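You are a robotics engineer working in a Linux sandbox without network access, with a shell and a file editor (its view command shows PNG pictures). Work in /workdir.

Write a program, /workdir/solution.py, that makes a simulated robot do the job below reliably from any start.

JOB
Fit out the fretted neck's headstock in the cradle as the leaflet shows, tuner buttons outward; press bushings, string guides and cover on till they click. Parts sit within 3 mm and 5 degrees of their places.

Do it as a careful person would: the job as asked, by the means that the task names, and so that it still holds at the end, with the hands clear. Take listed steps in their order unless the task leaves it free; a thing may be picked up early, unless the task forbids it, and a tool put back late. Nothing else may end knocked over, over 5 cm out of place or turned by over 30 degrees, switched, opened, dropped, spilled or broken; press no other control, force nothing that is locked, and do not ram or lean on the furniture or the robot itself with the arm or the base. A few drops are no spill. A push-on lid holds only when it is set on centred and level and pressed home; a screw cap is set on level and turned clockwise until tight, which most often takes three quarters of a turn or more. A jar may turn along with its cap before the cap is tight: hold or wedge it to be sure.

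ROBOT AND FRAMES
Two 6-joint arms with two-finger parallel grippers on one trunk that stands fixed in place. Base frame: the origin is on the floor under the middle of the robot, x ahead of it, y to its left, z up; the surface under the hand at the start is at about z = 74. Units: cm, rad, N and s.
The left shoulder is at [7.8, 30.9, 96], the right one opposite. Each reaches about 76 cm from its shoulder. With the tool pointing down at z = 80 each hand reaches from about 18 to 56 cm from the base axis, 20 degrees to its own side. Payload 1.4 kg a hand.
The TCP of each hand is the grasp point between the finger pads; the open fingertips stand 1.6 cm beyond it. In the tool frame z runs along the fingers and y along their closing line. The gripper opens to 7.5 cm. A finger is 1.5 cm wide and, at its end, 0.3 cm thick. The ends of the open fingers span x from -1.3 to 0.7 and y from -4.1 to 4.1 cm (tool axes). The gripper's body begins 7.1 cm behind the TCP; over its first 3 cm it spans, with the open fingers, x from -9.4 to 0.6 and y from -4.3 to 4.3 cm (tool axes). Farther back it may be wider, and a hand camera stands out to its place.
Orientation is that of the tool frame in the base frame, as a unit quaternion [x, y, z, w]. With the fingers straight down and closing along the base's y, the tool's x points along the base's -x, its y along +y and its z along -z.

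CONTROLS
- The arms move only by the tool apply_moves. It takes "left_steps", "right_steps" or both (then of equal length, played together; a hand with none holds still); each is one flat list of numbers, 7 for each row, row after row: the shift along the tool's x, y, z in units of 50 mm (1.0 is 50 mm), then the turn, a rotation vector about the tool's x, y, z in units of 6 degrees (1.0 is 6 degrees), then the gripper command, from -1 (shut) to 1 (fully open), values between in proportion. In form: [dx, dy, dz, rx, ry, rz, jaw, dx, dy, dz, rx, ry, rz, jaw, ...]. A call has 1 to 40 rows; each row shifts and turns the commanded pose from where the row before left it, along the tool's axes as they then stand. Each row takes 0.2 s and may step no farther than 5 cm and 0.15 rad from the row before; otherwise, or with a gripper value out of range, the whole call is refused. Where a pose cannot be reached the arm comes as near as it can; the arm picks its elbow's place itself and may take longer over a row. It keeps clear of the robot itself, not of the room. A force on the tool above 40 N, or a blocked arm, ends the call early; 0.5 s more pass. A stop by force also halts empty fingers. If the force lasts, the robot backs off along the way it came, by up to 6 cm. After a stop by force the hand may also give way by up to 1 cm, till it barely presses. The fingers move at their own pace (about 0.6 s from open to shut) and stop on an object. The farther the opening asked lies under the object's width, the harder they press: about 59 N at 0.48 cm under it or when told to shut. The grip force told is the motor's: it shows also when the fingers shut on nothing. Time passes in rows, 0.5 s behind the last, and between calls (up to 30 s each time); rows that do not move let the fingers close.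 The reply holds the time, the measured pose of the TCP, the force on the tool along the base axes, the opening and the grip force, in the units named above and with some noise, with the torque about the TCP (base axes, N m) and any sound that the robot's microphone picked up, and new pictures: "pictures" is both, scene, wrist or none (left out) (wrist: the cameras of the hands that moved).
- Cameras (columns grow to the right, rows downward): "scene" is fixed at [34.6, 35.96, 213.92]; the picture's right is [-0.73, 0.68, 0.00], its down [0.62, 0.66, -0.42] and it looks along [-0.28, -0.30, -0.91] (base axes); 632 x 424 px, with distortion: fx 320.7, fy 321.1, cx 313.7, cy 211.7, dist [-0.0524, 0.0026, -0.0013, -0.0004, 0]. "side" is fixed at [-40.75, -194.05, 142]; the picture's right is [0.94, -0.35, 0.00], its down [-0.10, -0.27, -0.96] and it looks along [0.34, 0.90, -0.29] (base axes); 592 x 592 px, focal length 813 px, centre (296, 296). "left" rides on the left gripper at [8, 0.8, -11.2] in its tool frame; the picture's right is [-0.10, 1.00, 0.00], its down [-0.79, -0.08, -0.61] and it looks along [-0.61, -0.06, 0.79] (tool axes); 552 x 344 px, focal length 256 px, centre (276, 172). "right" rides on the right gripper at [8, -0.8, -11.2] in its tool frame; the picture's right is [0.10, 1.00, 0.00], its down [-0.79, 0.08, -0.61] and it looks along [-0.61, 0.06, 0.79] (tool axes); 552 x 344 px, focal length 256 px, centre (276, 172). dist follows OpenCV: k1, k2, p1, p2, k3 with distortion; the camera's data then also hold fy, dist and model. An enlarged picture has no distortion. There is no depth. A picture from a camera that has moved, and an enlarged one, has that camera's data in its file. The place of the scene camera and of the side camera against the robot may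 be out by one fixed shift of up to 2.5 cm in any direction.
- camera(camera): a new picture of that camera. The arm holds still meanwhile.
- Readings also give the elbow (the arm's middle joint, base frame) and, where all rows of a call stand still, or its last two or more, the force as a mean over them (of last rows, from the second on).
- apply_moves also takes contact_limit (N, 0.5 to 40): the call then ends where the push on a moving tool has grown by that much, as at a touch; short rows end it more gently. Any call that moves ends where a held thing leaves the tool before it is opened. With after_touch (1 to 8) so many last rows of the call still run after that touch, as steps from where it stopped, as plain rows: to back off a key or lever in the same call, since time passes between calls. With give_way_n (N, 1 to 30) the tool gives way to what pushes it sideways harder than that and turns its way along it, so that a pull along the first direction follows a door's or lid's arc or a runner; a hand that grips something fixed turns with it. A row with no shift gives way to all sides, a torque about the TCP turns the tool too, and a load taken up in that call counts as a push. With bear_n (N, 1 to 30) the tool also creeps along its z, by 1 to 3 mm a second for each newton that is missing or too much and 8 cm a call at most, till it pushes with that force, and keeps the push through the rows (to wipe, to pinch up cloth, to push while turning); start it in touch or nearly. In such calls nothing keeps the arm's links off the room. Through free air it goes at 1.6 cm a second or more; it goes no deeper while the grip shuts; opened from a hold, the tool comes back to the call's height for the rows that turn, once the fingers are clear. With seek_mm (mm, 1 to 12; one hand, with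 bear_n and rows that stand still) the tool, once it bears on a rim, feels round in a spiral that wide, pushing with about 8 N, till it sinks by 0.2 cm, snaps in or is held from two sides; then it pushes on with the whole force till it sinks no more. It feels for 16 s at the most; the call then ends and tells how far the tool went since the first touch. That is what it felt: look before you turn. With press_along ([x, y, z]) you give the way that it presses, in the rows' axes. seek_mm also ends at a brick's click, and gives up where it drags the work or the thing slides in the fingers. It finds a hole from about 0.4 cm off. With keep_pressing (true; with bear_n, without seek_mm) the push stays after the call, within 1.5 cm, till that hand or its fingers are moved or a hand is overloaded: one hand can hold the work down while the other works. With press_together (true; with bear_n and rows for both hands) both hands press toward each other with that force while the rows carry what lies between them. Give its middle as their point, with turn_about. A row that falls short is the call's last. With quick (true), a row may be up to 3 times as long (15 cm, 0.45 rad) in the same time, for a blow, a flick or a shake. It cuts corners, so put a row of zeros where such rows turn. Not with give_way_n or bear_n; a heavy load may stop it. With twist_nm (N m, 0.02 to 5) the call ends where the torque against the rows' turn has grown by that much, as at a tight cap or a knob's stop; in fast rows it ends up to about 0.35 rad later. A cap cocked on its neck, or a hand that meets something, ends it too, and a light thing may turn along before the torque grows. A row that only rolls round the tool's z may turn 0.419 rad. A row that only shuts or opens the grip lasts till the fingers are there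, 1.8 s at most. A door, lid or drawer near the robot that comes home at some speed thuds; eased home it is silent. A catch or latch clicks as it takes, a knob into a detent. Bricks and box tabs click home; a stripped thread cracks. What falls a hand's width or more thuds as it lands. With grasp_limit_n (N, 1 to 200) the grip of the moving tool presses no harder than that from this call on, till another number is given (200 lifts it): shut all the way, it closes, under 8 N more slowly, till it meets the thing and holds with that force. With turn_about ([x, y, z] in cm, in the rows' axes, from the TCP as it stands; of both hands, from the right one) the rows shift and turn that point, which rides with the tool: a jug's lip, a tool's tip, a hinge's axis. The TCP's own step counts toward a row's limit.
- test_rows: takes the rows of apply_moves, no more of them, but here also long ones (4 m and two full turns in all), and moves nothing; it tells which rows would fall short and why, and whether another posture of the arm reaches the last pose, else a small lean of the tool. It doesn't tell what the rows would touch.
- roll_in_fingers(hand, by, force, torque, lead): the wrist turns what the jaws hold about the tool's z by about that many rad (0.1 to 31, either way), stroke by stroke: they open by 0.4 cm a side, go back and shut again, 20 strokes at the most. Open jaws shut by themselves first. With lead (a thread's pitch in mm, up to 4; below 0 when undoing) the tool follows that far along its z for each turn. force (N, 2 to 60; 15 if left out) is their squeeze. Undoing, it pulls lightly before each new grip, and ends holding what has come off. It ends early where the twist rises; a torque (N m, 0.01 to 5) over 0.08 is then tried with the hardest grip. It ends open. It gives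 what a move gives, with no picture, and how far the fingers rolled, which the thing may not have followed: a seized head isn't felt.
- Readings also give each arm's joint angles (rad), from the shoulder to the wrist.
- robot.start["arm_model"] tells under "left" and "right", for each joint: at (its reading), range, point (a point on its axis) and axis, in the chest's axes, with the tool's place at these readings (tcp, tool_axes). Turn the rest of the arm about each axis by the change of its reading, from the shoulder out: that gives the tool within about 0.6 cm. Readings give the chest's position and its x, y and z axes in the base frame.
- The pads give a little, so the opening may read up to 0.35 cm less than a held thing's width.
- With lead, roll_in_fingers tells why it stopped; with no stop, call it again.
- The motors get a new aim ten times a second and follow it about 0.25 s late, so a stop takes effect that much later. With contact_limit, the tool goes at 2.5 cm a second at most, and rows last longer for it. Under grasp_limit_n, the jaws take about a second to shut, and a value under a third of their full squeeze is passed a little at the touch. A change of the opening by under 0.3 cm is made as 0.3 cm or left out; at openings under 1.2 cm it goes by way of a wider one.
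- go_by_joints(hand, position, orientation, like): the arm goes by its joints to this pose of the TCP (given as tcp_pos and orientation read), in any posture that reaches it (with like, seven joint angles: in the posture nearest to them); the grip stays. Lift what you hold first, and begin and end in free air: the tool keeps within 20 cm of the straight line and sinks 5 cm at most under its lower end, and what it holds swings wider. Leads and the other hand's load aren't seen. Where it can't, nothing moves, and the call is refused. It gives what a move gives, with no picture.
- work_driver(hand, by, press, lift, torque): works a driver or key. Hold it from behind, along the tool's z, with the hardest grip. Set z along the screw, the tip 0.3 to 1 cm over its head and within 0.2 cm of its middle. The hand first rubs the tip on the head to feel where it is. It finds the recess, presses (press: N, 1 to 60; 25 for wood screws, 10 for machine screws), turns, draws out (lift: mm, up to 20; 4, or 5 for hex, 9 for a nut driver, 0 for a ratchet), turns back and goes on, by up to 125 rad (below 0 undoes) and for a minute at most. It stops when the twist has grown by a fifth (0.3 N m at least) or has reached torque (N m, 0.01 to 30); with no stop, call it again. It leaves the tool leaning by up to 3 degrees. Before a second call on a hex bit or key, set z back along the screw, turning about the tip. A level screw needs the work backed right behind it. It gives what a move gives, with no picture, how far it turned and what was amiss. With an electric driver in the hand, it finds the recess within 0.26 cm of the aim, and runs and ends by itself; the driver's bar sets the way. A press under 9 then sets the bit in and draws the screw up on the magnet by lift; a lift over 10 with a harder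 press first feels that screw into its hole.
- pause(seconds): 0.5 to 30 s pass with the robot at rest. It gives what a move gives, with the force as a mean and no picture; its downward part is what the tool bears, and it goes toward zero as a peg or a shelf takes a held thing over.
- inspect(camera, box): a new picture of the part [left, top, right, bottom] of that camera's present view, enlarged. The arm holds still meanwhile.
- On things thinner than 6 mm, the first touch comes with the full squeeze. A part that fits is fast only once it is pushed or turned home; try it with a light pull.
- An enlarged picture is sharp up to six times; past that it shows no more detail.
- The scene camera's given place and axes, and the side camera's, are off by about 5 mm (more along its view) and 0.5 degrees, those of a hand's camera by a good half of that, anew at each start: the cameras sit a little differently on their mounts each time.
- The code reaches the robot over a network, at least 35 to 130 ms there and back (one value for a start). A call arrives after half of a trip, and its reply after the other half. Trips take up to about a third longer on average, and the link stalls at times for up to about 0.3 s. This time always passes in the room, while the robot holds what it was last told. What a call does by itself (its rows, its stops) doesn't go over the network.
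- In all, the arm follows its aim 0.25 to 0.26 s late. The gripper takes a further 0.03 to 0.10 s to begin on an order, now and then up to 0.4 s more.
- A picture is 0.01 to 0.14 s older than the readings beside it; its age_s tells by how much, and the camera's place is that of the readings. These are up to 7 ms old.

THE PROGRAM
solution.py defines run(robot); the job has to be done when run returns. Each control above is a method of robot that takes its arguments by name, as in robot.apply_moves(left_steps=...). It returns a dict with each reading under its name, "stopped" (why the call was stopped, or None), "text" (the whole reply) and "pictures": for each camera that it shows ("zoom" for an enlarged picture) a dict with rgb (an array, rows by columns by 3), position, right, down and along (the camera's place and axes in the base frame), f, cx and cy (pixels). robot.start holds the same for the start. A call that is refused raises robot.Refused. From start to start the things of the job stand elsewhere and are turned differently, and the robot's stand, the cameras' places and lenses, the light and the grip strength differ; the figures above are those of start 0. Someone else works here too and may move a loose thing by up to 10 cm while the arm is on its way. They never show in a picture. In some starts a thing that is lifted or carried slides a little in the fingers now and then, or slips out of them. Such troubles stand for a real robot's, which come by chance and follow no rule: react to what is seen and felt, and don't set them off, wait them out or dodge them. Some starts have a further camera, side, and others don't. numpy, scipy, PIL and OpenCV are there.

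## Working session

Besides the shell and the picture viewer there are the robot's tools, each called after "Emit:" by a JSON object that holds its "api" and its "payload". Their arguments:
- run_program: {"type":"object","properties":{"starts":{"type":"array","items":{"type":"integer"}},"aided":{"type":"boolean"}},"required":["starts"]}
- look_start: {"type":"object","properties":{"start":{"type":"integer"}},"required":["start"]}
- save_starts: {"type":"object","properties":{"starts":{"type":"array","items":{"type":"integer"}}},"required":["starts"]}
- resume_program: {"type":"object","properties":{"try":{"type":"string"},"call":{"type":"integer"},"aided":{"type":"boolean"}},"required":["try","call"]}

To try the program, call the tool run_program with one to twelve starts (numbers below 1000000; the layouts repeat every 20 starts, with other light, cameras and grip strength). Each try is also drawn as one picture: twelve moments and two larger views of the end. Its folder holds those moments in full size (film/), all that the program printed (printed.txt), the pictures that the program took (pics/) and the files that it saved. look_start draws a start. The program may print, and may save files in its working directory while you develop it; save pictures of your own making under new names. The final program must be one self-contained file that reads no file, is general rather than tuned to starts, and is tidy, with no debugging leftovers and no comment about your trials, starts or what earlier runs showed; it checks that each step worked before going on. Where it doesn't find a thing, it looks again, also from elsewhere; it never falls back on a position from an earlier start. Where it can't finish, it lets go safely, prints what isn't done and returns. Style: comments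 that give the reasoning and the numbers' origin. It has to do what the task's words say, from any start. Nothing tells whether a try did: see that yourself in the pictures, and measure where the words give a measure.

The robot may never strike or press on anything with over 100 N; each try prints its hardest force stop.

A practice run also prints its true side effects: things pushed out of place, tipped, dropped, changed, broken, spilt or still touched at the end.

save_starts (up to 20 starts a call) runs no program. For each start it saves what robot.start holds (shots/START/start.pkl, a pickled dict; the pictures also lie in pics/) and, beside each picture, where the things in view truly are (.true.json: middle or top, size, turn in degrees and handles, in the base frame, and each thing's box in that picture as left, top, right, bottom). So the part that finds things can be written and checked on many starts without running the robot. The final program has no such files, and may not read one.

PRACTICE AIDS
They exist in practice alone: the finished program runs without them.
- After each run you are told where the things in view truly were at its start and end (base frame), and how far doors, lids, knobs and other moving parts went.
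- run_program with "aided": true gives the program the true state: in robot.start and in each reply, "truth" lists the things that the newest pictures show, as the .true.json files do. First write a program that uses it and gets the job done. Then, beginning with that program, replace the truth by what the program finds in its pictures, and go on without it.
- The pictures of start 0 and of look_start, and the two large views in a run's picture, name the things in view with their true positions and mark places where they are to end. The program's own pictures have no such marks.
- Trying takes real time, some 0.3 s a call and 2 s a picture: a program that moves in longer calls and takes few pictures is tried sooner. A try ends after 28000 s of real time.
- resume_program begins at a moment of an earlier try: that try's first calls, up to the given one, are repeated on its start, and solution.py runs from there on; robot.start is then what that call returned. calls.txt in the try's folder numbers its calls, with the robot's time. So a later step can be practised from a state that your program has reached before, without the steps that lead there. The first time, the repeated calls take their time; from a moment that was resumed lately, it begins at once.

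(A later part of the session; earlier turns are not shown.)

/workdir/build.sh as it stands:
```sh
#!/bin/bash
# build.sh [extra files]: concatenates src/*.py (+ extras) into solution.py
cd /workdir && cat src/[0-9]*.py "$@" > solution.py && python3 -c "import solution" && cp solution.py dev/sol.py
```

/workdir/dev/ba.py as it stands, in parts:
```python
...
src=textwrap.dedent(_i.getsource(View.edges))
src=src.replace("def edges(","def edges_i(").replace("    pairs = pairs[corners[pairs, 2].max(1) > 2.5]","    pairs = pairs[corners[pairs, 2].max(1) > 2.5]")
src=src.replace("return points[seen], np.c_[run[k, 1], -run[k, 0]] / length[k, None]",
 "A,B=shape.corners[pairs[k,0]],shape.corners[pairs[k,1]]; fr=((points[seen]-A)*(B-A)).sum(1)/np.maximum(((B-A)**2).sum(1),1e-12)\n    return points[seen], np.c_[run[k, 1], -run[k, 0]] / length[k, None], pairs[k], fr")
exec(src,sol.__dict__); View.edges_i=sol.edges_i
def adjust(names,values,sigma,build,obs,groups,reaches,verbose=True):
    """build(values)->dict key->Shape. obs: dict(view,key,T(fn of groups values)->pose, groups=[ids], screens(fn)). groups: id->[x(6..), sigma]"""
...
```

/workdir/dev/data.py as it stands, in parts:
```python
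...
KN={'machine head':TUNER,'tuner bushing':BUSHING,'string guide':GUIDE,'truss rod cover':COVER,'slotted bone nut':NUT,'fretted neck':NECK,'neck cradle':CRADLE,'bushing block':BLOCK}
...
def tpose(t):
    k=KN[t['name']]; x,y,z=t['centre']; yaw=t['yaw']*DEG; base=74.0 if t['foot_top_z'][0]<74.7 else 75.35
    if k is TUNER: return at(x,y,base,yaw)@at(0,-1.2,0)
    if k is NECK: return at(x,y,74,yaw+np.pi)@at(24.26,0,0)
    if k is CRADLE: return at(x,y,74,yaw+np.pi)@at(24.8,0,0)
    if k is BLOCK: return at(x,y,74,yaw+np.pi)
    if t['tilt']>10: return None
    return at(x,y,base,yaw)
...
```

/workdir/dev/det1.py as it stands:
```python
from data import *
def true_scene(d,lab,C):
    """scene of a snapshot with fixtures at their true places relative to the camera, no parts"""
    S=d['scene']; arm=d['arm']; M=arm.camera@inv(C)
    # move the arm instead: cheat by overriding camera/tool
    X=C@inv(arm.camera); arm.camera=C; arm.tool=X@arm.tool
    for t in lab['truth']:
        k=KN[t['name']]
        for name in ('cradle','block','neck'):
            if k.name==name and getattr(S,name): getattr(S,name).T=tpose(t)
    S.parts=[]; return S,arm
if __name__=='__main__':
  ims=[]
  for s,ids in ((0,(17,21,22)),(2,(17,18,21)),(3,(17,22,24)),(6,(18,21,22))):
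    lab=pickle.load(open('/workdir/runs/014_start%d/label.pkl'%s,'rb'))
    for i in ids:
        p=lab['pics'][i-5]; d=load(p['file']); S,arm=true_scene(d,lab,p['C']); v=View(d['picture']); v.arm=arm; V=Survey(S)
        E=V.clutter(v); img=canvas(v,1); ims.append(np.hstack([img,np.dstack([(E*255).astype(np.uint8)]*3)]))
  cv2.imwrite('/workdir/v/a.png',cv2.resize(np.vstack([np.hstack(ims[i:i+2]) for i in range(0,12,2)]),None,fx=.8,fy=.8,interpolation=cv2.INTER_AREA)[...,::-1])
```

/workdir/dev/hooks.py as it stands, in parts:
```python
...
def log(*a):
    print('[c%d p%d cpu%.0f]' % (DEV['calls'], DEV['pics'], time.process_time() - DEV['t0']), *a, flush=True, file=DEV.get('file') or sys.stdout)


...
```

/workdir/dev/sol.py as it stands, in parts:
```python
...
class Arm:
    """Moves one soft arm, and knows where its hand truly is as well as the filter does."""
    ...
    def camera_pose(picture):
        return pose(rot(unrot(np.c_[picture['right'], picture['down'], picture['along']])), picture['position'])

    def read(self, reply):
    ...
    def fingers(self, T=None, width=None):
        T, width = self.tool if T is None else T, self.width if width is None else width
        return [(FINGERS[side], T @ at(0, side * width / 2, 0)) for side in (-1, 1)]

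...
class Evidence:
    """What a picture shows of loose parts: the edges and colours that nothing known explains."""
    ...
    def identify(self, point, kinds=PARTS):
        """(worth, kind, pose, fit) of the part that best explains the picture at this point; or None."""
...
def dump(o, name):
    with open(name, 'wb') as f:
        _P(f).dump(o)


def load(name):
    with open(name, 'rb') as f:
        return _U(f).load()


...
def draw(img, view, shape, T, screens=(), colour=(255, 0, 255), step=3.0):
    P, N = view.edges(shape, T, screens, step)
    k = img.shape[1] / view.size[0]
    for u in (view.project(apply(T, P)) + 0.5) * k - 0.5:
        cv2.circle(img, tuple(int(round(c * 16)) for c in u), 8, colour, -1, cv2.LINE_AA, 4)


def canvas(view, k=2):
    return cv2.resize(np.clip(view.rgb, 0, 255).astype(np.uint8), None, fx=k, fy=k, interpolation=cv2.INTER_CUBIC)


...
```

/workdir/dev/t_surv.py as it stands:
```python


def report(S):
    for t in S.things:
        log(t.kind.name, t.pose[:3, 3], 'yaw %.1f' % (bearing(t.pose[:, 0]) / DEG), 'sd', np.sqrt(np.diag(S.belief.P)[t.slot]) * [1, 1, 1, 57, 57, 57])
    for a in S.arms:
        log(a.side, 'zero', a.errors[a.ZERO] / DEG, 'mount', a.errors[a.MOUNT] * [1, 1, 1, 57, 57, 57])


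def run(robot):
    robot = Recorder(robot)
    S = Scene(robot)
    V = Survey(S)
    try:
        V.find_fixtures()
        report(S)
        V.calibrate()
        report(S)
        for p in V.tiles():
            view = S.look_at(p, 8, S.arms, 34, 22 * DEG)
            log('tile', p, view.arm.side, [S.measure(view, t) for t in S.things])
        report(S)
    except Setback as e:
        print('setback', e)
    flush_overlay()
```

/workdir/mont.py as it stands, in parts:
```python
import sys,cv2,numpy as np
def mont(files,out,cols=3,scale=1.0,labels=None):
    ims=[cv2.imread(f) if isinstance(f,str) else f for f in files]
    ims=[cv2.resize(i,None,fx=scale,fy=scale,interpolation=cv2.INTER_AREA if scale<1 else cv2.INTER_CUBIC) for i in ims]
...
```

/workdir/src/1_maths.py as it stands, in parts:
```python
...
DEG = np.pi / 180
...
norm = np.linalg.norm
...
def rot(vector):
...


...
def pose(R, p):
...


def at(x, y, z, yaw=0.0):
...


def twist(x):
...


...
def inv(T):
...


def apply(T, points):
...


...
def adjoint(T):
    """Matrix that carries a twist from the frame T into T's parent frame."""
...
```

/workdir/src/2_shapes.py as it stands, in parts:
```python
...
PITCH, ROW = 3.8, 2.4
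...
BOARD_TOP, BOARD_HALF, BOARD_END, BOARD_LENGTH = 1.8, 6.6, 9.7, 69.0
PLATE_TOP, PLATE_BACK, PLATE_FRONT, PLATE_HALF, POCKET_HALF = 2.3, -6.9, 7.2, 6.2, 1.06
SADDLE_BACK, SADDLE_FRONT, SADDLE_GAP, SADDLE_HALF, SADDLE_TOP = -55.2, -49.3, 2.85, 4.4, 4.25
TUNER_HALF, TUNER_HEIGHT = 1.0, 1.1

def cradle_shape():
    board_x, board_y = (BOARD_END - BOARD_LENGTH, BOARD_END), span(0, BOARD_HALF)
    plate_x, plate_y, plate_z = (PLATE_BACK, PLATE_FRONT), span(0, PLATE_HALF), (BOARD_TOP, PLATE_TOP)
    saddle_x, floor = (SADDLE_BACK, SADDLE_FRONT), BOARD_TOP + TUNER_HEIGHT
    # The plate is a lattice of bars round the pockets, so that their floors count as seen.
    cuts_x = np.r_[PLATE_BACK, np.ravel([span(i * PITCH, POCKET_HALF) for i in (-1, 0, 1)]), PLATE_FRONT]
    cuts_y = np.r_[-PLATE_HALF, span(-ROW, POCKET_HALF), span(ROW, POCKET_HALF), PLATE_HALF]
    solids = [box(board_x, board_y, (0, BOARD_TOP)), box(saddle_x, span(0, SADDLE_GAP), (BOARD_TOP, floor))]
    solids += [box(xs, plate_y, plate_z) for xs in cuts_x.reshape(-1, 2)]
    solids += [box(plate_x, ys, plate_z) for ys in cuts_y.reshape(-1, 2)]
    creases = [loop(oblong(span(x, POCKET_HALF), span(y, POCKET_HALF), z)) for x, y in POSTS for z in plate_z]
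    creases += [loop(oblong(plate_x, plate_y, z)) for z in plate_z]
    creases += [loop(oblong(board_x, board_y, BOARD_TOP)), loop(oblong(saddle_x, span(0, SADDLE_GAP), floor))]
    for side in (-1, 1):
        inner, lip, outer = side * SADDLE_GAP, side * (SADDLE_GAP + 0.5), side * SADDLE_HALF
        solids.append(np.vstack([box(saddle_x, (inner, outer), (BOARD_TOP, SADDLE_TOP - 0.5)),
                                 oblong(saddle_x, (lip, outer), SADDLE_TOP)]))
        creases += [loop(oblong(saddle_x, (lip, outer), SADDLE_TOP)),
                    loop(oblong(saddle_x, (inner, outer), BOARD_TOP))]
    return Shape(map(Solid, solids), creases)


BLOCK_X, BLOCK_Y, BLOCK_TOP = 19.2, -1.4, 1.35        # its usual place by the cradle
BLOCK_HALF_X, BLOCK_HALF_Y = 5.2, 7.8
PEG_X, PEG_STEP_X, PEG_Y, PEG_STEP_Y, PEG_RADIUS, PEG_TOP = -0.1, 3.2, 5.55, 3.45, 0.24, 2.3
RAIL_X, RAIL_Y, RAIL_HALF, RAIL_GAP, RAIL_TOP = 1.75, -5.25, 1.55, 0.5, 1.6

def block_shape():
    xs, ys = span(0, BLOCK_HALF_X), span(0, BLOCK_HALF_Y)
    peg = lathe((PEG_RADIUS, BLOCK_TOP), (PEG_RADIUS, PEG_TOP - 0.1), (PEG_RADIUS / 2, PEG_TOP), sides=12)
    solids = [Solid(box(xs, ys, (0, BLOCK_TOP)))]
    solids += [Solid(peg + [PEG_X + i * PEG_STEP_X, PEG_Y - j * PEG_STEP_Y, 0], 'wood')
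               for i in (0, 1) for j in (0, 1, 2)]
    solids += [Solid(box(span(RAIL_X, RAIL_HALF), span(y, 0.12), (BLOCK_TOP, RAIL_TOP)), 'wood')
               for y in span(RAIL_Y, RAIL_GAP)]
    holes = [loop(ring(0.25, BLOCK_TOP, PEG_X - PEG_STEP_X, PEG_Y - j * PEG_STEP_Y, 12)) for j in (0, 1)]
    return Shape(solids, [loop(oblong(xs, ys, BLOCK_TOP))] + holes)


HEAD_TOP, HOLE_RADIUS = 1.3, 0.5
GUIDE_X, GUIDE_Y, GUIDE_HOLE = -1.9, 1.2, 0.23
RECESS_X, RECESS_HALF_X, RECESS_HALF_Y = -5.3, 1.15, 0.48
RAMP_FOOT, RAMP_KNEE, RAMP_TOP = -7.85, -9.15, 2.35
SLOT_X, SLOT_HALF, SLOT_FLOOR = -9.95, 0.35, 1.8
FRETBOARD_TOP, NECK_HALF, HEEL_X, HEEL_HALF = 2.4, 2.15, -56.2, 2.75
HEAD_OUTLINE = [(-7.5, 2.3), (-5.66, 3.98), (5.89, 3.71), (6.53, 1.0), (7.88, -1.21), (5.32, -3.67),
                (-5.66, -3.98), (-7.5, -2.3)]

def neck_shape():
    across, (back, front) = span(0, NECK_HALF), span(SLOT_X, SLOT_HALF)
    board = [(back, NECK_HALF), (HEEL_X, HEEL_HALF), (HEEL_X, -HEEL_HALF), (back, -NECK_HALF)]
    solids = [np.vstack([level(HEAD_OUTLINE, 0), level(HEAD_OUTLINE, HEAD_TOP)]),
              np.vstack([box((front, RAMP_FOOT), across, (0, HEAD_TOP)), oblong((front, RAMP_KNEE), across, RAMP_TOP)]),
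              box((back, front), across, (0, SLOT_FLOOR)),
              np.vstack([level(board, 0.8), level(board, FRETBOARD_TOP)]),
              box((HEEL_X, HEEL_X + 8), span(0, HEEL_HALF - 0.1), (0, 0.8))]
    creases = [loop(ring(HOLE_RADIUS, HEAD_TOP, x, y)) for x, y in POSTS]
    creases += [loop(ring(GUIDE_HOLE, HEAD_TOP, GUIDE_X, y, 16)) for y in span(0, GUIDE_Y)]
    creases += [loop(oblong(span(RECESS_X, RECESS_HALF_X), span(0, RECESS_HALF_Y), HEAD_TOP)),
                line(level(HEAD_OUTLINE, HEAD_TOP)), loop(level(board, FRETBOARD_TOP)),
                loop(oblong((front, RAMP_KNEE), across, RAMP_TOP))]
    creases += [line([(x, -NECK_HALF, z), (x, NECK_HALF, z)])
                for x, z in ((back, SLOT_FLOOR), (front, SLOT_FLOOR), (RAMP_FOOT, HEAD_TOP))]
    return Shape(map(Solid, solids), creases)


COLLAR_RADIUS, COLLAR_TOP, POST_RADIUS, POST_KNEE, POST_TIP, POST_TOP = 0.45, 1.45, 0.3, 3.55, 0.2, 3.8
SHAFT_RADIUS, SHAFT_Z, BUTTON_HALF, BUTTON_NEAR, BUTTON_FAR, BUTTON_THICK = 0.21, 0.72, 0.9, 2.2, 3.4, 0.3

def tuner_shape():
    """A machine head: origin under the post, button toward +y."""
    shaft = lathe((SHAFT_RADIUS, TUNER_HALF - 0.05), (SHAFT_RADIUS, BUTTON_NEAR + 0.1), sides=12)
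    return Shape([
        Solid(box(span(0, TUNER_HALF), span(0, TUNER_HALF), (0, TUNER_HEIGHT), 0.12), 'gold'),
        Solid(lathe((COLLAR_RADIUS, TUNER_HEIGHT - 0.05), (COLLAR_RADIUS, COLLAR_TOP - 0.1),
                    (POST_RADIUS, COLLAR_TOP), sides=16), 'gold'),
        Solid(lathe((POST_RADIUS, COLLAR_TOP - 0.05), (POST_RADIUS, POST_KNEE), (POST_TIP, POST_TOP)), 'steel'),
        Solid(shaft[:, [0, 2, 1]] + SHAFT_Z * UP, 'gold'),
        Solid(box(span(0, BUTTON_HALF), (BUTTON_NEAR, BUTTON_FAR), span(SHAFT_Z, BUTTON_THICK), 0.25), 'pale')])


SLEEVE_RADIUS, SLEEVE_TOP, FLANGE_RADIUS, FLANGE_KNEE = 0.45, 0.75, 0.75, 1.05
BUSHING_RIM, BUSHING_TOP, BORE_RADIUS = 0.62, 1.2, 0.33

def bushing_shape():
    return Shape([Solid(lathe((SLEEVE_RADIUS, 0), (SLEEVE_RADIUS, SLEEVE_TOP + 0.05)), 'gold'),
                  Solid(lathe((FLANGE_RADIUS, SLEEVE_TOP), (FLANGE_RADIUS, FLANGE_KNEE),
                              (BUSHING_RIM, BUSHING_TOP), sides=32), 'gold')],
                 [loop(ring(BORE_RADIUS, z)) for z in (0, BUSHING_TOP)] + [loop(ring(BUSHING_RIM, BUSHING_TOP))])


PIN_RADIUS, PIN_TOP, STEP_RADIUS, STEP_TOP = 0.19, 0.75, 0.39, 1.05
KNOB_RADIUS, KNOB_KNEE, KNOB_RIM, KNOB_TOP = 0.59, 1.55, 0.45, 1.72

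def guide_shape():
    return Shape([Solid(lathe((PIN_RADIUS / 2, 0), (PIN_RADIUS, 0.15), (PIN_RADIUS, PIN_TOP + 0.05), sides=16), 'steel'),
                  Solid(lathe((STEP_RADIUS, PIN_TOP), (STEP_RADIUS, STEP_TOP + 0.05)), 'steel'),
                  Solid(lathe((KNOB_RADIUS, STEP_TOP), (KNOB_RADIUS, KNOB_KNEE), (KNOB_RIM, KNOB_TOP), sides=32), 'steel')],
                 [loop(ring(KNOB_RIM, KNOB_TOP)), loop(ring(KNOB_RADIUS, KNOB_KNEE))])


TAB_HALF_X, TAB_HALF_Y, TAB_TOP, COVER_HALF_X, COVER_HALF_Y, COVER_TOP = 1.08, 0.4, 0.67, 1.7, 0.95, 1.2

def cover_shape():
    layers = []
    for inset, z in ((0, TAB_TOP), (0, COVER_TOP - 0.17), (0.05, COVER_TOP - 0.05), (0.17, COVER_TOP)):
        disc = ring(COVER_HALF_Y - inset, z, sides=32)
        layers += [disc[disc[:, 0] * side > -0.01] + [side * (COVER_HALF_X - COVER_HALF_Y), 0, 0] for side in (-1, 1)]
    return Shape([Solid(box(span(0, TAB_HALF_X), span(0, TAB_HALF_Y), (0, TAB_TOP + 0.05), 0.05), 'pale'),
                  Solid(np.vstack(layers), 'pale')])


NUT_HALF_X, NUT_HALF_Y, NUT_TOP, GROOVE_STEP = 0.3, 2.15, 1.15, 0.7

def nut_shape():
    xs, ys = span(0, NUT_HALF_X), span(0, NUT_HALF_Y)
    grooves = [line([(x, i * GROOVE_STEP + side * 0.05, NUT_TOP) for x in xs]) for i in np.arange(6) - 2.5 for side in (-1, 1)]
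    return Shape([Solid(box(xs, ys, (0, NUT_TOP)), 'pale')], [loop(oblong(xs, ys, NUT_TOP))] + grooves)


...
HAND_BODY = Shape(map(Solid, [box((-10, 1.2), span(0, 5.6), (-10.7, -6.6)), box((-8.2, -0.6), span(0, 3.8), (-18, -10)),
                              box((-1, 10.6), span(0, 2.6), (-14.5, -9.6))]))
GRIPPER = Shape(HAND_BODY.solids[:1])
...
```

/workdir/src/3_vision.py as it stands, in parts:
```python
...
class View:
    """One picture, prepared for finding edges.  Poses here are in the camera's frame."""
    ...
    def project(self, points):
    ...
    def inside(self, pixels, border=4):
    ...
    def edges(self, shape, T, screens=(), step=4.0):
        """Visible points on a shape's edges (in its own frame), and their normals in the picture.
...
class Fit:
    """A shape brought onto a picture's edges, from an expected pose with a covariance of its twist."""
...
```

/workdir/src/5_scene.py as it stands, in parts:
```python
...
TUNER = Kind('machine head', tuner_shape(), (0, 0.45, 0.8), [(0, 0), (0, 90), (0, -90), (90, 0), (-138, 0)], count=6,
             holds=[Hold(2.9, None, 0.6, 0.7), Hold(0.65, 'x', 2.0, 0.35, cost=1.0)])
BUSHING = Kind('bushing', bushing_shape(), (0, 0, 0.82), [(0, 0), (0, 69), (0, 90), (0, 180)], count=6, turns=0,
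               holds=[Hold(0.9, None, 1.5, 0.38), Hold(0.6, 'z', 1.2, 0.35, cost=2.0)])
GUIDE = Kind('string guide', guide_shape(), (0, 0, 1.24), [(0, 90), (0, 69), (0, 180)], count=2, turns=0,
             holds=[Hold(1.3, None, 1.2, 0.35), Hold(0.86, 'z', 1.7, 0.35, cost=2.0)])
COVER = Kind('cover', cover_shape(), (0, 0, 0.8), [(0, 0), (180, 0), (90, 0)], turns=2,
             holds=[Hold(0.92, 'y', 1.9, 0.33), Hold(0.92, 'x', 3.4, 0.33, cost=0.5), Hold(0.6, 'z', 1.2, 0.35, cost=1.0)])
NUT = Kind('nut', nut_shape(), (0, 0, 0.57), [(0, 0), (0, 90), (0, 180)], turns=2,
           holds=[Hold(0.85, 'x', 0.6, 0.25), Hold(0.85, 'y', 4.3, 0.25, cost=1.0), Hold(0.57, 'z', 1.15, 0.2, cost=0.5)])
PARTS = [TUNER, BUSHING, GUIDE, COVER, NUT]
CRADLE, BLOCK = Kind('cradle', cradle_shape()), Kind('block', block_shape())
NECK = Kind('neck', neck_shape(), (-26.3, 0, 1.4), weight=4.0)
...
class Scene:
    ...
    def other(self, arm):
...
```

```bash
cd /workdir/dev; cp ../v/a.png ../v/b.png; time python3 det2.py 1 4 5 15 18; python3 -c "
import cv2,numpy as np;cv2.imwrite('../v/a.png',np.vstack([cv2.imread('../v/b.png'),cv2.imread('../v/a.png')]))"
```

```text
machine head 32 ok 1.00 peak [0.223 0.251 0.314] support [0.6  0.7  0.76] worth [15.88 17.35 21.32] t 0.46
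bushing 62 ok 0.94 peak [0.099 0.215 0.287] support [0.65 0.74 0.78] worth [5.16 6.29 8.27] t 0.45
string guide 20 ok 0.95 peak [0.108 0.131 0.164] support [0.37 0.41 0.54] worth [0.8  1.54 2.4 ] t 0.43
cover 5 ok 1.00 peak [0.068 0.069 0.082] support [0.89 0.9  0.93] worth [12.43 13.33 17.52] t 0.50
nut 8 ok 1.00 peak [0.135 0.137 0.156] support [0.83 0.85 0.86] worth [ 9.01 10.12 15.58] t 0.45
real	1m3.257s
user	1m3.135s
sys	0m0.245s
```

View /workdir/v/a.png

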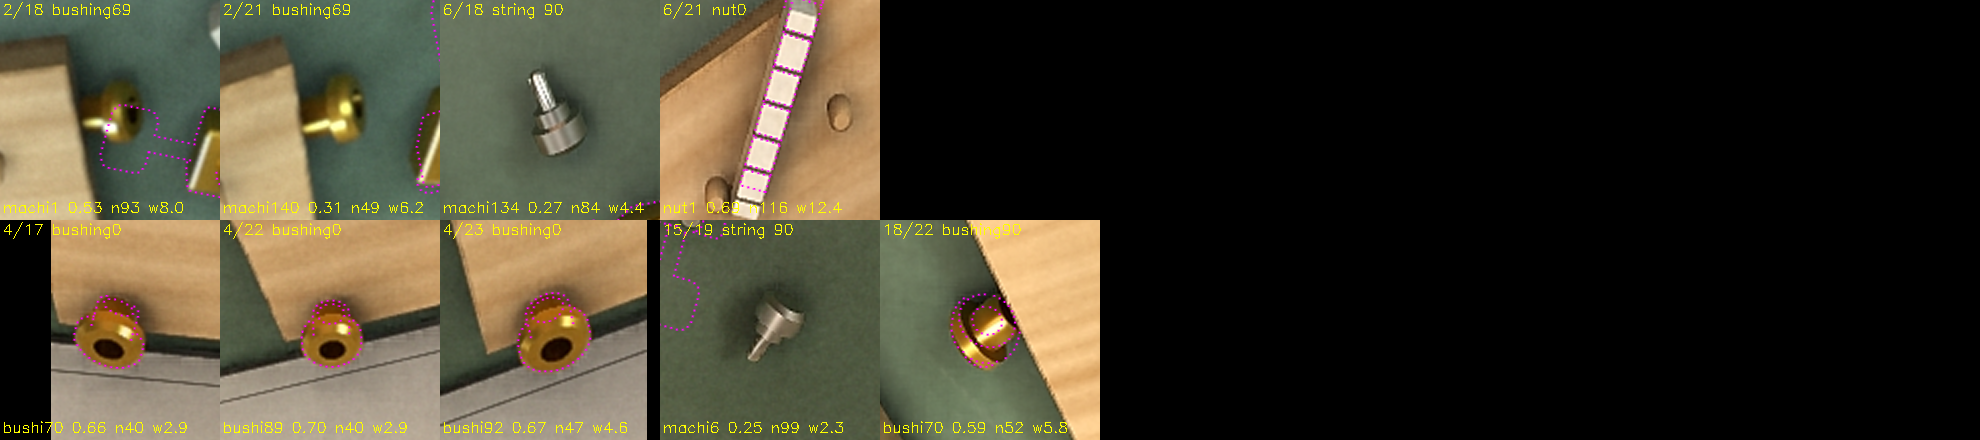

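```bash
cd /workdir/dev; cat > ba2.py <<'E'
from ba import *
from det1 import *
import types
NS=dict(sol.__dict__); SRC=open('/workdir/src/2_shapes.py').read(); exec(SRC,NS)
class FastSolid:
    def __init__(s,c,finish=None):
        s.corners=np.asarray(c,float)
RealSolid=NS['Solid']
names='''PITCH ROW BOARD_TOP BOARD_HALF BOARD_END PLATE_TOP PLATE_BACK PLATE_FRONT PLATE_HALF POCKET_HALF TUNER_HALF TUNER_HEIGHT
BLOCK_TOP BLOCK_HALF_X BLOCK_HALF_Y PEG_X PEG_STEP_X PEG_Y PEG_STEP_Y PEG_RADIUS PEG_TOP RAIL_X RAIL_Y RAIL_HALF RAIL_GAP RAIL_TOP
HEAD_TOP HOLE_RADIUS GUIDE_X GUIDE_Y GUIDE_HOLE RECESS_X RECESS_HALF_X RECESS_HALF_Y RAMP_FOOT RAMP_KNEE RAMP_TOP SLOT_X SLOT_HALF SLOT_FLOOR FRETBOARD_TOP NECK_HALF HEEL_HALF HEEL_X
COLLAR_RADIUS COLLAR_TOP POST_RADIUS POST_KNEE POST_TIP POST_TOP SHAFT_RADIUS SHAFT_Z BUTTON_HALF BUTTON_NEAR BUTTON_FAR BUTTON_THICK
SLEEVE_RADIUS SLEEVE_TOP FLANGE_RADIUS FLANGE_KNEE BUSHING_RIM BUSHING_TOP BORE_RADIUS
PIN_RADIUS PIN_TOP STEP_RADIUS STEP_TOP KNOB_RADIUS KNOB_KNEE KNOB_RIM KNOB_TOP
TAB_HALF_X TAB_HALF_Y TAB_TOP COVER_HALF_X COVER_HALF_Y COVER_TOP NUT_HALF_X NUT_HALF_Y NUT_TOP GROOVE_STEP SADDLE_BACK SADDLE_FRONT SADDLE_GAP SADDLE_HALF SADDLE_TOP BOARD_LENGTH'''.split()
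HO=np.array(NS['HEAD_OUTLINE'],float)
val=np.r_[[NS[n] for n in names],HO.ravel()]; allnames=names+['H%d'%i for i in range(HO.size)]
FN={CRADLE:'cradle_shape',BLOCK:'block_shape',NECK:'neck_shape',TUNER:'tuner_shape',BUSHING:'bushing_shape',GUIDE:'guide_shape',COVER:'cover_shape',NUT:'nut_shape'}
def build(v,fast=False):
    NS.update(zip(names,v)); NS['HEAD_OUTLINE']=[tuple(p) for p in v[len(names):].reshape(-1,2)]
    NS['POSTS']=[(i*NS['PITCH'],j*NS['ROW']) for j in (-1,1) for i in (-1,0,1)]
    NS['Solid']=FastSolid if fast else RealSolid
    return {k.name:NS[f]() for k,f in FN.items()}
def write(v,digits=3):
    lines=open('/workdir/src/2_shapes.py').read().split('\n'); d=dict(zip(names,v))
    for i,l in enumerate(lines):
        m=re.match(r'^([A-Z_, ]+) = ([-\d., ]+?)(\s*#.*)?$',l)
        if m:
            ns=m[1].split(', '); vs=m[2].split(', ')
            lines[i]=m[1]+' = '+', '.join(repr(round(float(d[n]),digits if abs(d[n])<5 else 2)) if n in d else x for n,x in zip(ns,vs))+(m[3] or '')
    s='\n'.join(lines); pts=['(%.2f, %.2f)'%tuple(p) for p in v[len(names):].reshape(-1,2)]
    s=re.sub(r'HEAD_OUTLINE = \[.*?\]\n','HEAD_OUTLINE = ['+', '.join(pts[:5])+',\n                '+', '.join(pts[5:])+']\n',s,flags=re.S)
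    open('/workdir/src/2_shapes.py','w').write(s)
def world(x,T): # twist in world axes about thing origin
    return pose(rot(x[3:])@T[:3,:3],T[:3,3]+x[:3])
if __name__=='__main__':
    obs=[];groups={};INFO={}
    for s in (0,1,2,3,4,5,6,15,18):
        lab=pickle.load(open('/workdir/runs/014_start%d/label.pkl'%s,'rb')); poses={}; pics=[]
        for p in lab['pics']:
            if p['support']<0.5: continue
            d=load(p['file']); S,arm=true_scene(d,lab,p['C']); v=View(d['picture']); v.arm=arm
            fing=[(sh,inv(arm.camera)@T,0.15) for a in S.arms for sh,T in a.fingers()]+[(GRIPPER,inv(arm.camera)@arm.tool,0),(HAND_BODY,inv(arm.camera)@S.other(arm).tool,0)]
            for i,t in enumerate(lab['truth']):
                k=KN[t['name']]
                if tpose(t) is not None: poses[i]=(9,tpose(t)); continue
                X=apply(inv(arm.camera),t['centre'])
                if int(p['file'][-7:-4])>16 and v.inside(v.project(X),40):
                    r=Evidence(S,v).identify(np.array(t['centre']),[k])
                    if r and abs(np.arccos(r[2][2,2])/DEG-t['tilt'])<14 and r[0]>poses.get(i,(1,))[0]:
                        P=arm.camera@r[3].T; P[2,3]=r[2][2,3]; P[:2,3]+=t['centre'][:2]-apply(P,k.shape.middle)[:2]; poses[i]=(r[0],P)
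            v.rgb=None; v.coarse={}; v.arm=None; pics.append((p,v,fing))
        for i,(_,T) in poses.items():
            t=lab['truth'][i]; k=KN[t['name']]; lie=t['tilt']>10; xy=0.03 if k in (BUSHING,COVER,NUT) and not lie else 0.3
            groups[(s,'t',i)]=[np.zeros(6),np.array([xy,xy,.05 if lie or T[2,3]>75 else .003,*[(3 if lie else .3 if k in PARTS else .02)*DEG]*2,5*DEG])]; INFO[(s,'t',i)]=(t,T)
        for p,v,fing in pics:
            g=(s,'c',p['file']); groups[g]=[np.zeros(6),np.array([.5,.5,.5,.02,.02,.02])]; back=inv(p['C'])
            for i,(_,T) in poses.items():
                k=KN[lab['truth'][i]['name']]
                scr=fing+[(KN[lab['truth'][j]['name']].shape,back@P,0.02 if KN[lab['truth'][j]['name']] in PARTS else -0.04) for j,(_,P) in poses.items() if j!=i and v.inside(v.project(apply(back,P[:3,3])),-300) and (k not in PARTS or norm(P[:3,3]-T[:3,3])<16)]
                if len(v.edges(k.shape,back@T,scr)[0])>15:
                    obs.append(dict(view=v,key=k.name,groups=[g,(s,'t',i)],screens=scr,T=lambda c,x,C=p['C'],T=T:inv(C@twist(c))@world(x,T),file=p['file']))
    print(len(obs),len(groups))
    val=adjust(allnames,val,np.full(len(val),0.1),build,obs,groups,[3,2.5,2,1.5,1.5,1.2,1.2,1.2])
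    for k in FN: print(k.name,np.percentile([o['support'] for o in obs if o['key']==k.name and 'support' in o],[10,50,90]).round(2))
    for k in (CRADLE,NECK,BLOCK,TUNER,GUIDE,BUSHING):
        X=np.array([np.r_[T[:3,:3].T@groups[g][0][:3],groups[g][0][5]/DEG] for g,(t,T) in INFO.items() if KN[t['name']] is k]); print(k.name,X.mean(0).round(2),X.std(0).round(2))
    pickle.dump(dict(val=val,groups=groups,info=INFO),open('ba2.pkl','wb'))
E
time python3 ba2.py
```

```text
1181 401Traceback (most recent call last):
  File "/workdir/dev/ba2.py", line 64, in <module>
    val=adjust(allnames,val,np.full(len(val),0.1),build,obs,groups,[3,2.5,2,1.5,1.5,1.2,1.2,1.2])
  File "/workdir/dev/ba.py", line 21, in adjust
    P,N,pairs,fr=v.edges_i(sh,T,o.get('screens',()),step=3)
    ^^^^^^^^^^^^
ValueError: not enough values to unpack (expected 4, got 2)

real	0m9.075s
user	0m8.963s
sys	0m0.332s
```

```bash
cd /workdir/dev; python3 - <<'E'
s=open('ba.py').read()
a=s.index('src=src.replace("return points[seen]'); b=s.index('exec(src')
s=s[:a]+'''src=src.replace("return np.delete(points, j[same], 0), np.delete(normals, j[same], 0)",
 "A,B=shape.corners[pairs[k,0]],shape.corners[pairs[k,1]]; fr=((points-A)*(B-A)).sum(1)/np.maximum(((B-A)**2).sum(1),1e-12)\\n    return [np.delete(x,j[same],0) for x in (points,normals,pairs[k],fr)]")
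'''+s[b:]
open('ba.py','w').write(s)
E
time python3 ba2.py
```

```text
1181 401
reach 3 support 0.644 step 0.148
reach 2.5 support 0.725 step 0.133
reach 2 support 0.742 step 0.116
reach 1.5 support 0.747 step 0.065
reach 1.5 support 0.749 step 0.046
reach 1.2 support 0.750 step 0.040
reach 1.2 support 0.751 step 0.070
reach 1.2 support 0.751 step 0.246
PITCH 3.796(-0.00 ±0.001); ROW 2.395(-0.01 ±0.001); BOARD_TOP 1.968(+0.17 ±0.006); BOARD_HALF 6.616(+0.02 ±0.002); BOARD_END 9.693(-0.01 ±0.003); PLATE_TOP 2.331(+0.03 ±0.006); PLATE_BACK -6.782(+0.12 ±0.002); PLATE_FRONT 7.183(-0.02 ±0.003); PLATE_HALF 6.177(-0.02 ±0.002); POCKET_HALF 1.082(+0.02 ±0.001); TUNER_HALF 0.970(-0.03 ±0.001); TUNER_HEIGHT 1.063(-0.04 ±0.005); BLOCK_TOP 1.318(-0.03 ±0.005); BLOCK_HALF_X 5.204(+0.00 ±0.002); BLOCK_HALF_Y 7.823(+0.02 ±0.003); PEG_X -0.210(-0.11 ±0.002); PEG_STEP_X 3.203(+0.00 ±0.002); PEG_Y 5.482(-0.07 ±0.003); PEG_STEP_Y 3.497(+0.05 ±0.003); PEG_RADIUS 0.262(+0.02 ±0.001); PEG_TOP 2.161(-0.14 ±0.008); RAIL_X 1.804(+0.05 ±0.007); RAIL_Y -5.310(-0.06 ±0.004); RAIL_HALF 1.609(+0.06 ±0.007); RAIL_GAP 0.507(+0.01 ±0.002); RAIL_TOP 1.569(-0.03 ±0.007); HEAD_TOP 1.358(+0.06 ±0.005); HOLE_RADIUS 0.497(-0.00 ±0.001); GUIDE_X -1.899(+0.00 ±0.003); GUIDE_Y 1.199(-0.00 ±0.003); GUIDE_HOLE 0.226(-0.00 ±0.002); RECESS_X -5.297(+0.00 ±0.003); RECESS_HALF_X 1.156(+0.01 ±0.002); RECESS_HALF_Y 0.489(+0.01 ±0.002); RAMP_FOOT -7.844(+0.01 ±0.006); RAMP_KNEE -9.095(+0.06 ±0.005); RAMP_TOP 2.435(+0.09 ±0.008); SLOT_X -9.653(+0.30 ±0.004); SLOT_HALF 0.022(-0.33 ±0.002); SLOT_FLOOR 1.925(+0.12 ±0.086); FRETBOARD_TOP 2.407(+0.01 ±0.006); NECK_HALF 2.143(-0.01 ±0.002); HEEL_HALF 2.820(+0.07 ±0.021); HEEL_X -56.226(-0.03 ±0.087); COLLAR_RADIUS 0.458(+0.01 ±0.002); COLLAR_TOP 1.531(+0.08 ±0.010); POST_RADIUS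 0.292(-0.01 ±0.001); POST_KNEE 3.523(-0.03 ±0.017); POST_TIP 0.224(+0.02 ±0.006); POST_TOP 3.766(-0.03 ±0.011); SHAFT_RADIUS 0.204(-0.01 ±0.001); SHAFT_Z 0.781(+0.06 ±0.003); BUTTON_HALF 0.896(-0.00 ±0.001); BUTTON_NEAR 2.205(+0.00 ±0.002); BUTTON_FAR 3.387(-0.01 ±0.002); BUTTON_THICK 0.292(-0.01 ±0.003); SLEEVE_RADIUS 0.410(-0.04 ±0.003); SLEEVE_TOP 0.754(+0.00 ±0.005); FLANGE_RADIUS 0.724(-0.03 ±0.002); FLANGE_KNEE 1.083(+0.03 ±0.015); BUSHING_RIM 0.632(+0.01 ±0.001); BUSHING_TOP 1.230(+0.03 ±0.004); BORE_RADIUS 0.325(-0.01 ±0.001); PIN_RADIUS 0.125(-0.06 ±0.003); PIN_TOP 0.761(+0.01 ±0.013); STEP_RADIUS 0.370(-0.02 ±0.005); STEP_TOP 1.104(+0.05 ±0.012); KNOB_RADIUS 0.584(-0.01 ±0.004); KNOB_KNEE 1.585(+0.04 ±0.011); KNOB_RIM 0.369(-0.08 ±0.009); KNOB_TOP 1.707(-0.01 ±0.011); TAB_HALF_X 1.146(+0.07 ±0.016); TAB_HALF_Y 0.410(+0.01 ±0.012); TAB_TOP 0.661(-0.01 ±0.010); COVER_HALF_X 1.702(+0.00 ±0.003); COVER_HALF_Y 0.945(-0.01 ±0.003); COVER_TOP 1.192(-0.01 ±0.009); NUT_HALF_X 0.298(-0.00 ±0.001); NUT_HALF_Y 2.145(-0.01 ±0.003); NUT_TOP 1.111(-0.04 ±0.005); GROOVE_STEP 0.701(+0.00 ±0.001); SADDLE_BACK -55.254(-0.05 ±0.092); SADDLE_FRONT -49.316(-0.02 ±0.070); SADDLE_GAP 2.743(-0.11 ±0.067); SADDLE_HALF 4.528(+0.13 ±0.049); SADDLE_TOP 4.304(+0.05 ±0.043); BOARD_LENGTH 69.055(+0.05 ±0.079); H0 -7.512(-0.01 ±0.074); H1 2.313(+0.01 ±0.067); H2 -5.639(+0.02 ±0.009); H3 4.006(+0.03 ±0.003); H4 5.891(+0.00 ±0.006); H5 3.686(-0.02 ±0.003); H6 6.502(-0.03 ±0.007); H7 0.998(-0.00 ±0.016); H8 7.861(-0.02 ±0.005); H9 -1.194(+0.02 ±0.005); H10 5.288(-0.03 ±0.006); H11 -3.668(+0.00 ±0.003); H12 -5.671(-0.01 ±0.008); H13 -3.960(+0.02 ±0.003); H14 -7.498(+0.00 ±0.074); H15 -2.298(+0.00 ±0.067)
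cradle [0.67 0.83 0.92]
block [0.62 0.82 0.94]
neck [0.72 0.82 0.92]
machine head [0.62 0.76 0.85]
bushing [0.6  0.77 0.89]
string guide [0.35 0.51 0.64]
cover [0.6  0.83 0.94]
nut [0.54 0.77 0.89]
cradle [0.01 0.02 0.   0.  ] [0.02 0.02 0.   0.  ]
neck [ 0.03 -0.06  0.    0.  ] [0.05 0.09 0.   0.  ]
block [ 0.02 -0.   -0.    0.  ] [0.05 0.01 0.   0.  ]
machine head [-0.01  0.01 -0.    0.  ] [0.03 0.04 0.   0.  ]
string guide [-0.01  0.02  0.02  0.  ] [0.02 0.04 0.05 0.  ]
bushing [0. 0. 0. 0.] [0.02 0.02 0.02 0.  ]
real	0m40.954s
user	1m2.272s
sys	0m0.532s
```

```bash
cd /workdir/dev; cat > ba3.py <<'E'
from ba2 import *
r=pickle.load(open('ba2.pkl','rb')); v=r['val']
for n,x in dict(SLOT_X=-9.95,SLOT_HALF=.35,SLOT_FLOOR=1.8,RAMP_KNEE=-9.15,RAMP_TOP=2.4,PITCH=3.8,ROW=2.4,PIN_RADIUS=.19).items(): v[names.index(n)]=x
write(v,2)
E
python3 ba3.py; cd ..; ./build.sh dev/hooks.py dev/t_surv.py; cd dev; cat > ov1.py <<'E'
from data import *
L=pickle.load(open('/workdir/runs/012_start0/log.pkl','rb'))
print(type(L),len(L)); e=L[0] if isinstance(L,list) else list(L.values())[0]; print(e.keys() if hasattr(e,'keys') else e)
print([x.get('name') for x in L])
E
python3 ov1.py
```

```text
<class 'tuple'> 2Traceback (most recent call last):
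  File "/workdir/dev/ov1.py", line 3, in <module>
    print(type(L),len(L)); e=L[0] if isinstance(L,list) else list(L.values())[0]; print(e.keys() if hasattr(e,'keys') else e)
                                                                  ^^^^^^^^
AttributeError: 'tuple' object has no attribute 'values'
```

```bash
cd /workdir; cat > dev/ov1.py <<'E'
from data import *
L=pickle.load(open('/workdir/runs/012_start0/log.pkl','rb'))
for x in L: print(type(x), list(x.keys())[:30] if hasattr(x,'keys') else (len(x), [ (k,type(v)) for k,v in x[0].items()] if hasattr(x[0],'items') else x[0]))
E
cd dev; python3 ov1.py | cut -c1-900; cd ..; python3 mont.py v/a.png 3 1.15 runs/012_start0/{slot_b_z5,slot_c_z4,guide_a_z6,guide_b_z6,plate_a_z3,saddle_b_z3}.png
```

```text
<class 'dict'> ['left', 'right']
<class 'dict'> ['guide_a', 'guide_a_z6', 'guide_b', 'guide_b_z6', 'slot_b', 'slot_b_z5', 'slot_c', 'slot_c_z4', 'shaft_top', 'shaft_top_z2', 'shaft_side', 'shaft_side_z2', 'heel_side', 'heel_side_z2', 'saddle_a', 'saddle_a_z3', 'saddle_b', 'saddle_b_z3', 'saddle_c', 'saddle_c_z3', 'plate_a', 'plate_a_z3', 'block_a', 'block_a_z2', 'bench_a', 'bench_b']
```

View /workdir/v/a.png

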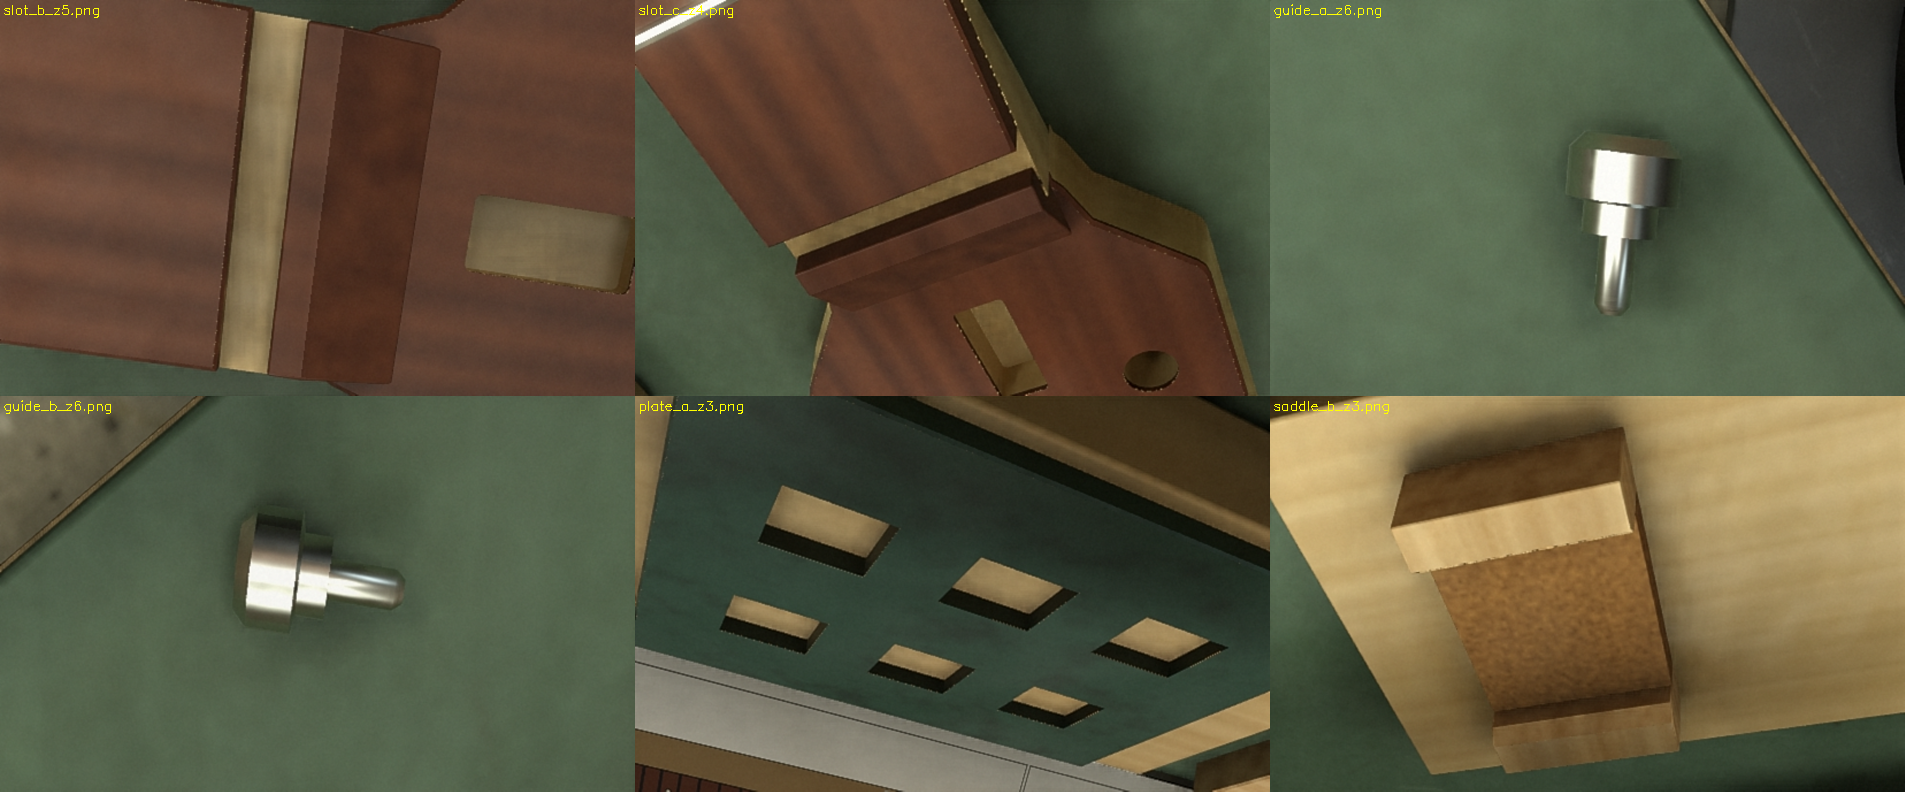

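```bash
cd /workdir; cat > dev/ov1.py <<'E'
from data import *
L=pickle.load(open('/workdir/runs/012_start0/log.pkl','rb'))[1]
print({k:type(v) for k,v in L['slot_b_z5'].items()})
NK=at(33.9,-36.1,74,92*DEG)@at(24.29,-.06,0); CRD=at(47.8,-3.2,74,np.pi/2); ims=[]
for wide,name,k,T in (('slot_b','slot_b_z5',NECK,NK),('slot_c','slot_c_z4',NECK,NK),('plate_a','plate_a_z3',CRADLE,CRD),('saddle_b','saddle_b_z3',CRADLE,CRD)):
    def pic(n):
        e=L[n]; return e if 'rgb' in e else e['pic'] if 'pic' in e else list(e['pictures'].values())[0]
    p=pic(wide); C=Arm.camera_pose(p); A=adjoint(inv(T)@C); cov=lambda a,b:(A*np.r_[[a]*3,[b]*3]**2)@A.T
    f=Fit(View(p),k.shape,inv(C)@T,cov(.5,.04))
    p=pic(name); v=View(p); g=Fit(v,k.shape,inv(Arm.camera_pose(p))@C@f.T,cov(.05,.002)); print(name,f.support,g.support)
    img=canvas(v,1.7); draw(img,v,k.shape,g.T,step=5); ims.append(img)
cv2.imwrite('/workdir/v/a.png',np.vstack([np.hstack(ims[i:i+2]) for i in (0,2)])[...,::-1])
E
cd dev; python3 ov1.py
```

```text
Traceback (most recent call last):
  File "/workdir/dev/ov1.py", line 3, in <module>
    print({k:type(v) for k,v in L['slot_b_z5'].items()})
                                ^^^^^^^^^^^^^^^^^^^^
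AttributeError: 'tuple' object has no attribute 'items'
```

```bash
cd /workdir/dev; sed -i "s/^print({k:type.*/print([type(x) if not hasattr(x,'keys') else list(x.keys())[:8] for x in L['slot_b_z5']])/; s/e=L\[n\]; return .*/return [x for x in L[n] if hasattr(x,'keys') and 'rgb' in x][0]/" ov1.py; python3 ov1.py
```

```text
[<class 'str'>, <class 'numpy.ndarray'>, <class 'numpy.ndarray'>, ['position', 'right', 'down', 'along', 'f', 'cx', 'cy', 'age_s'], <class 'list'>, <class 'numpy.ndarray'>]
slot_b_z5 0.8137466599008509 0.3777430383549947
slot_c_z4 0.6019301305352105 0.42731111842280634
plate_a_z3 0.8745467697818854 0.77695404919088
saddle_b_z3 0.8112524892142347 0.6009816248968047
```

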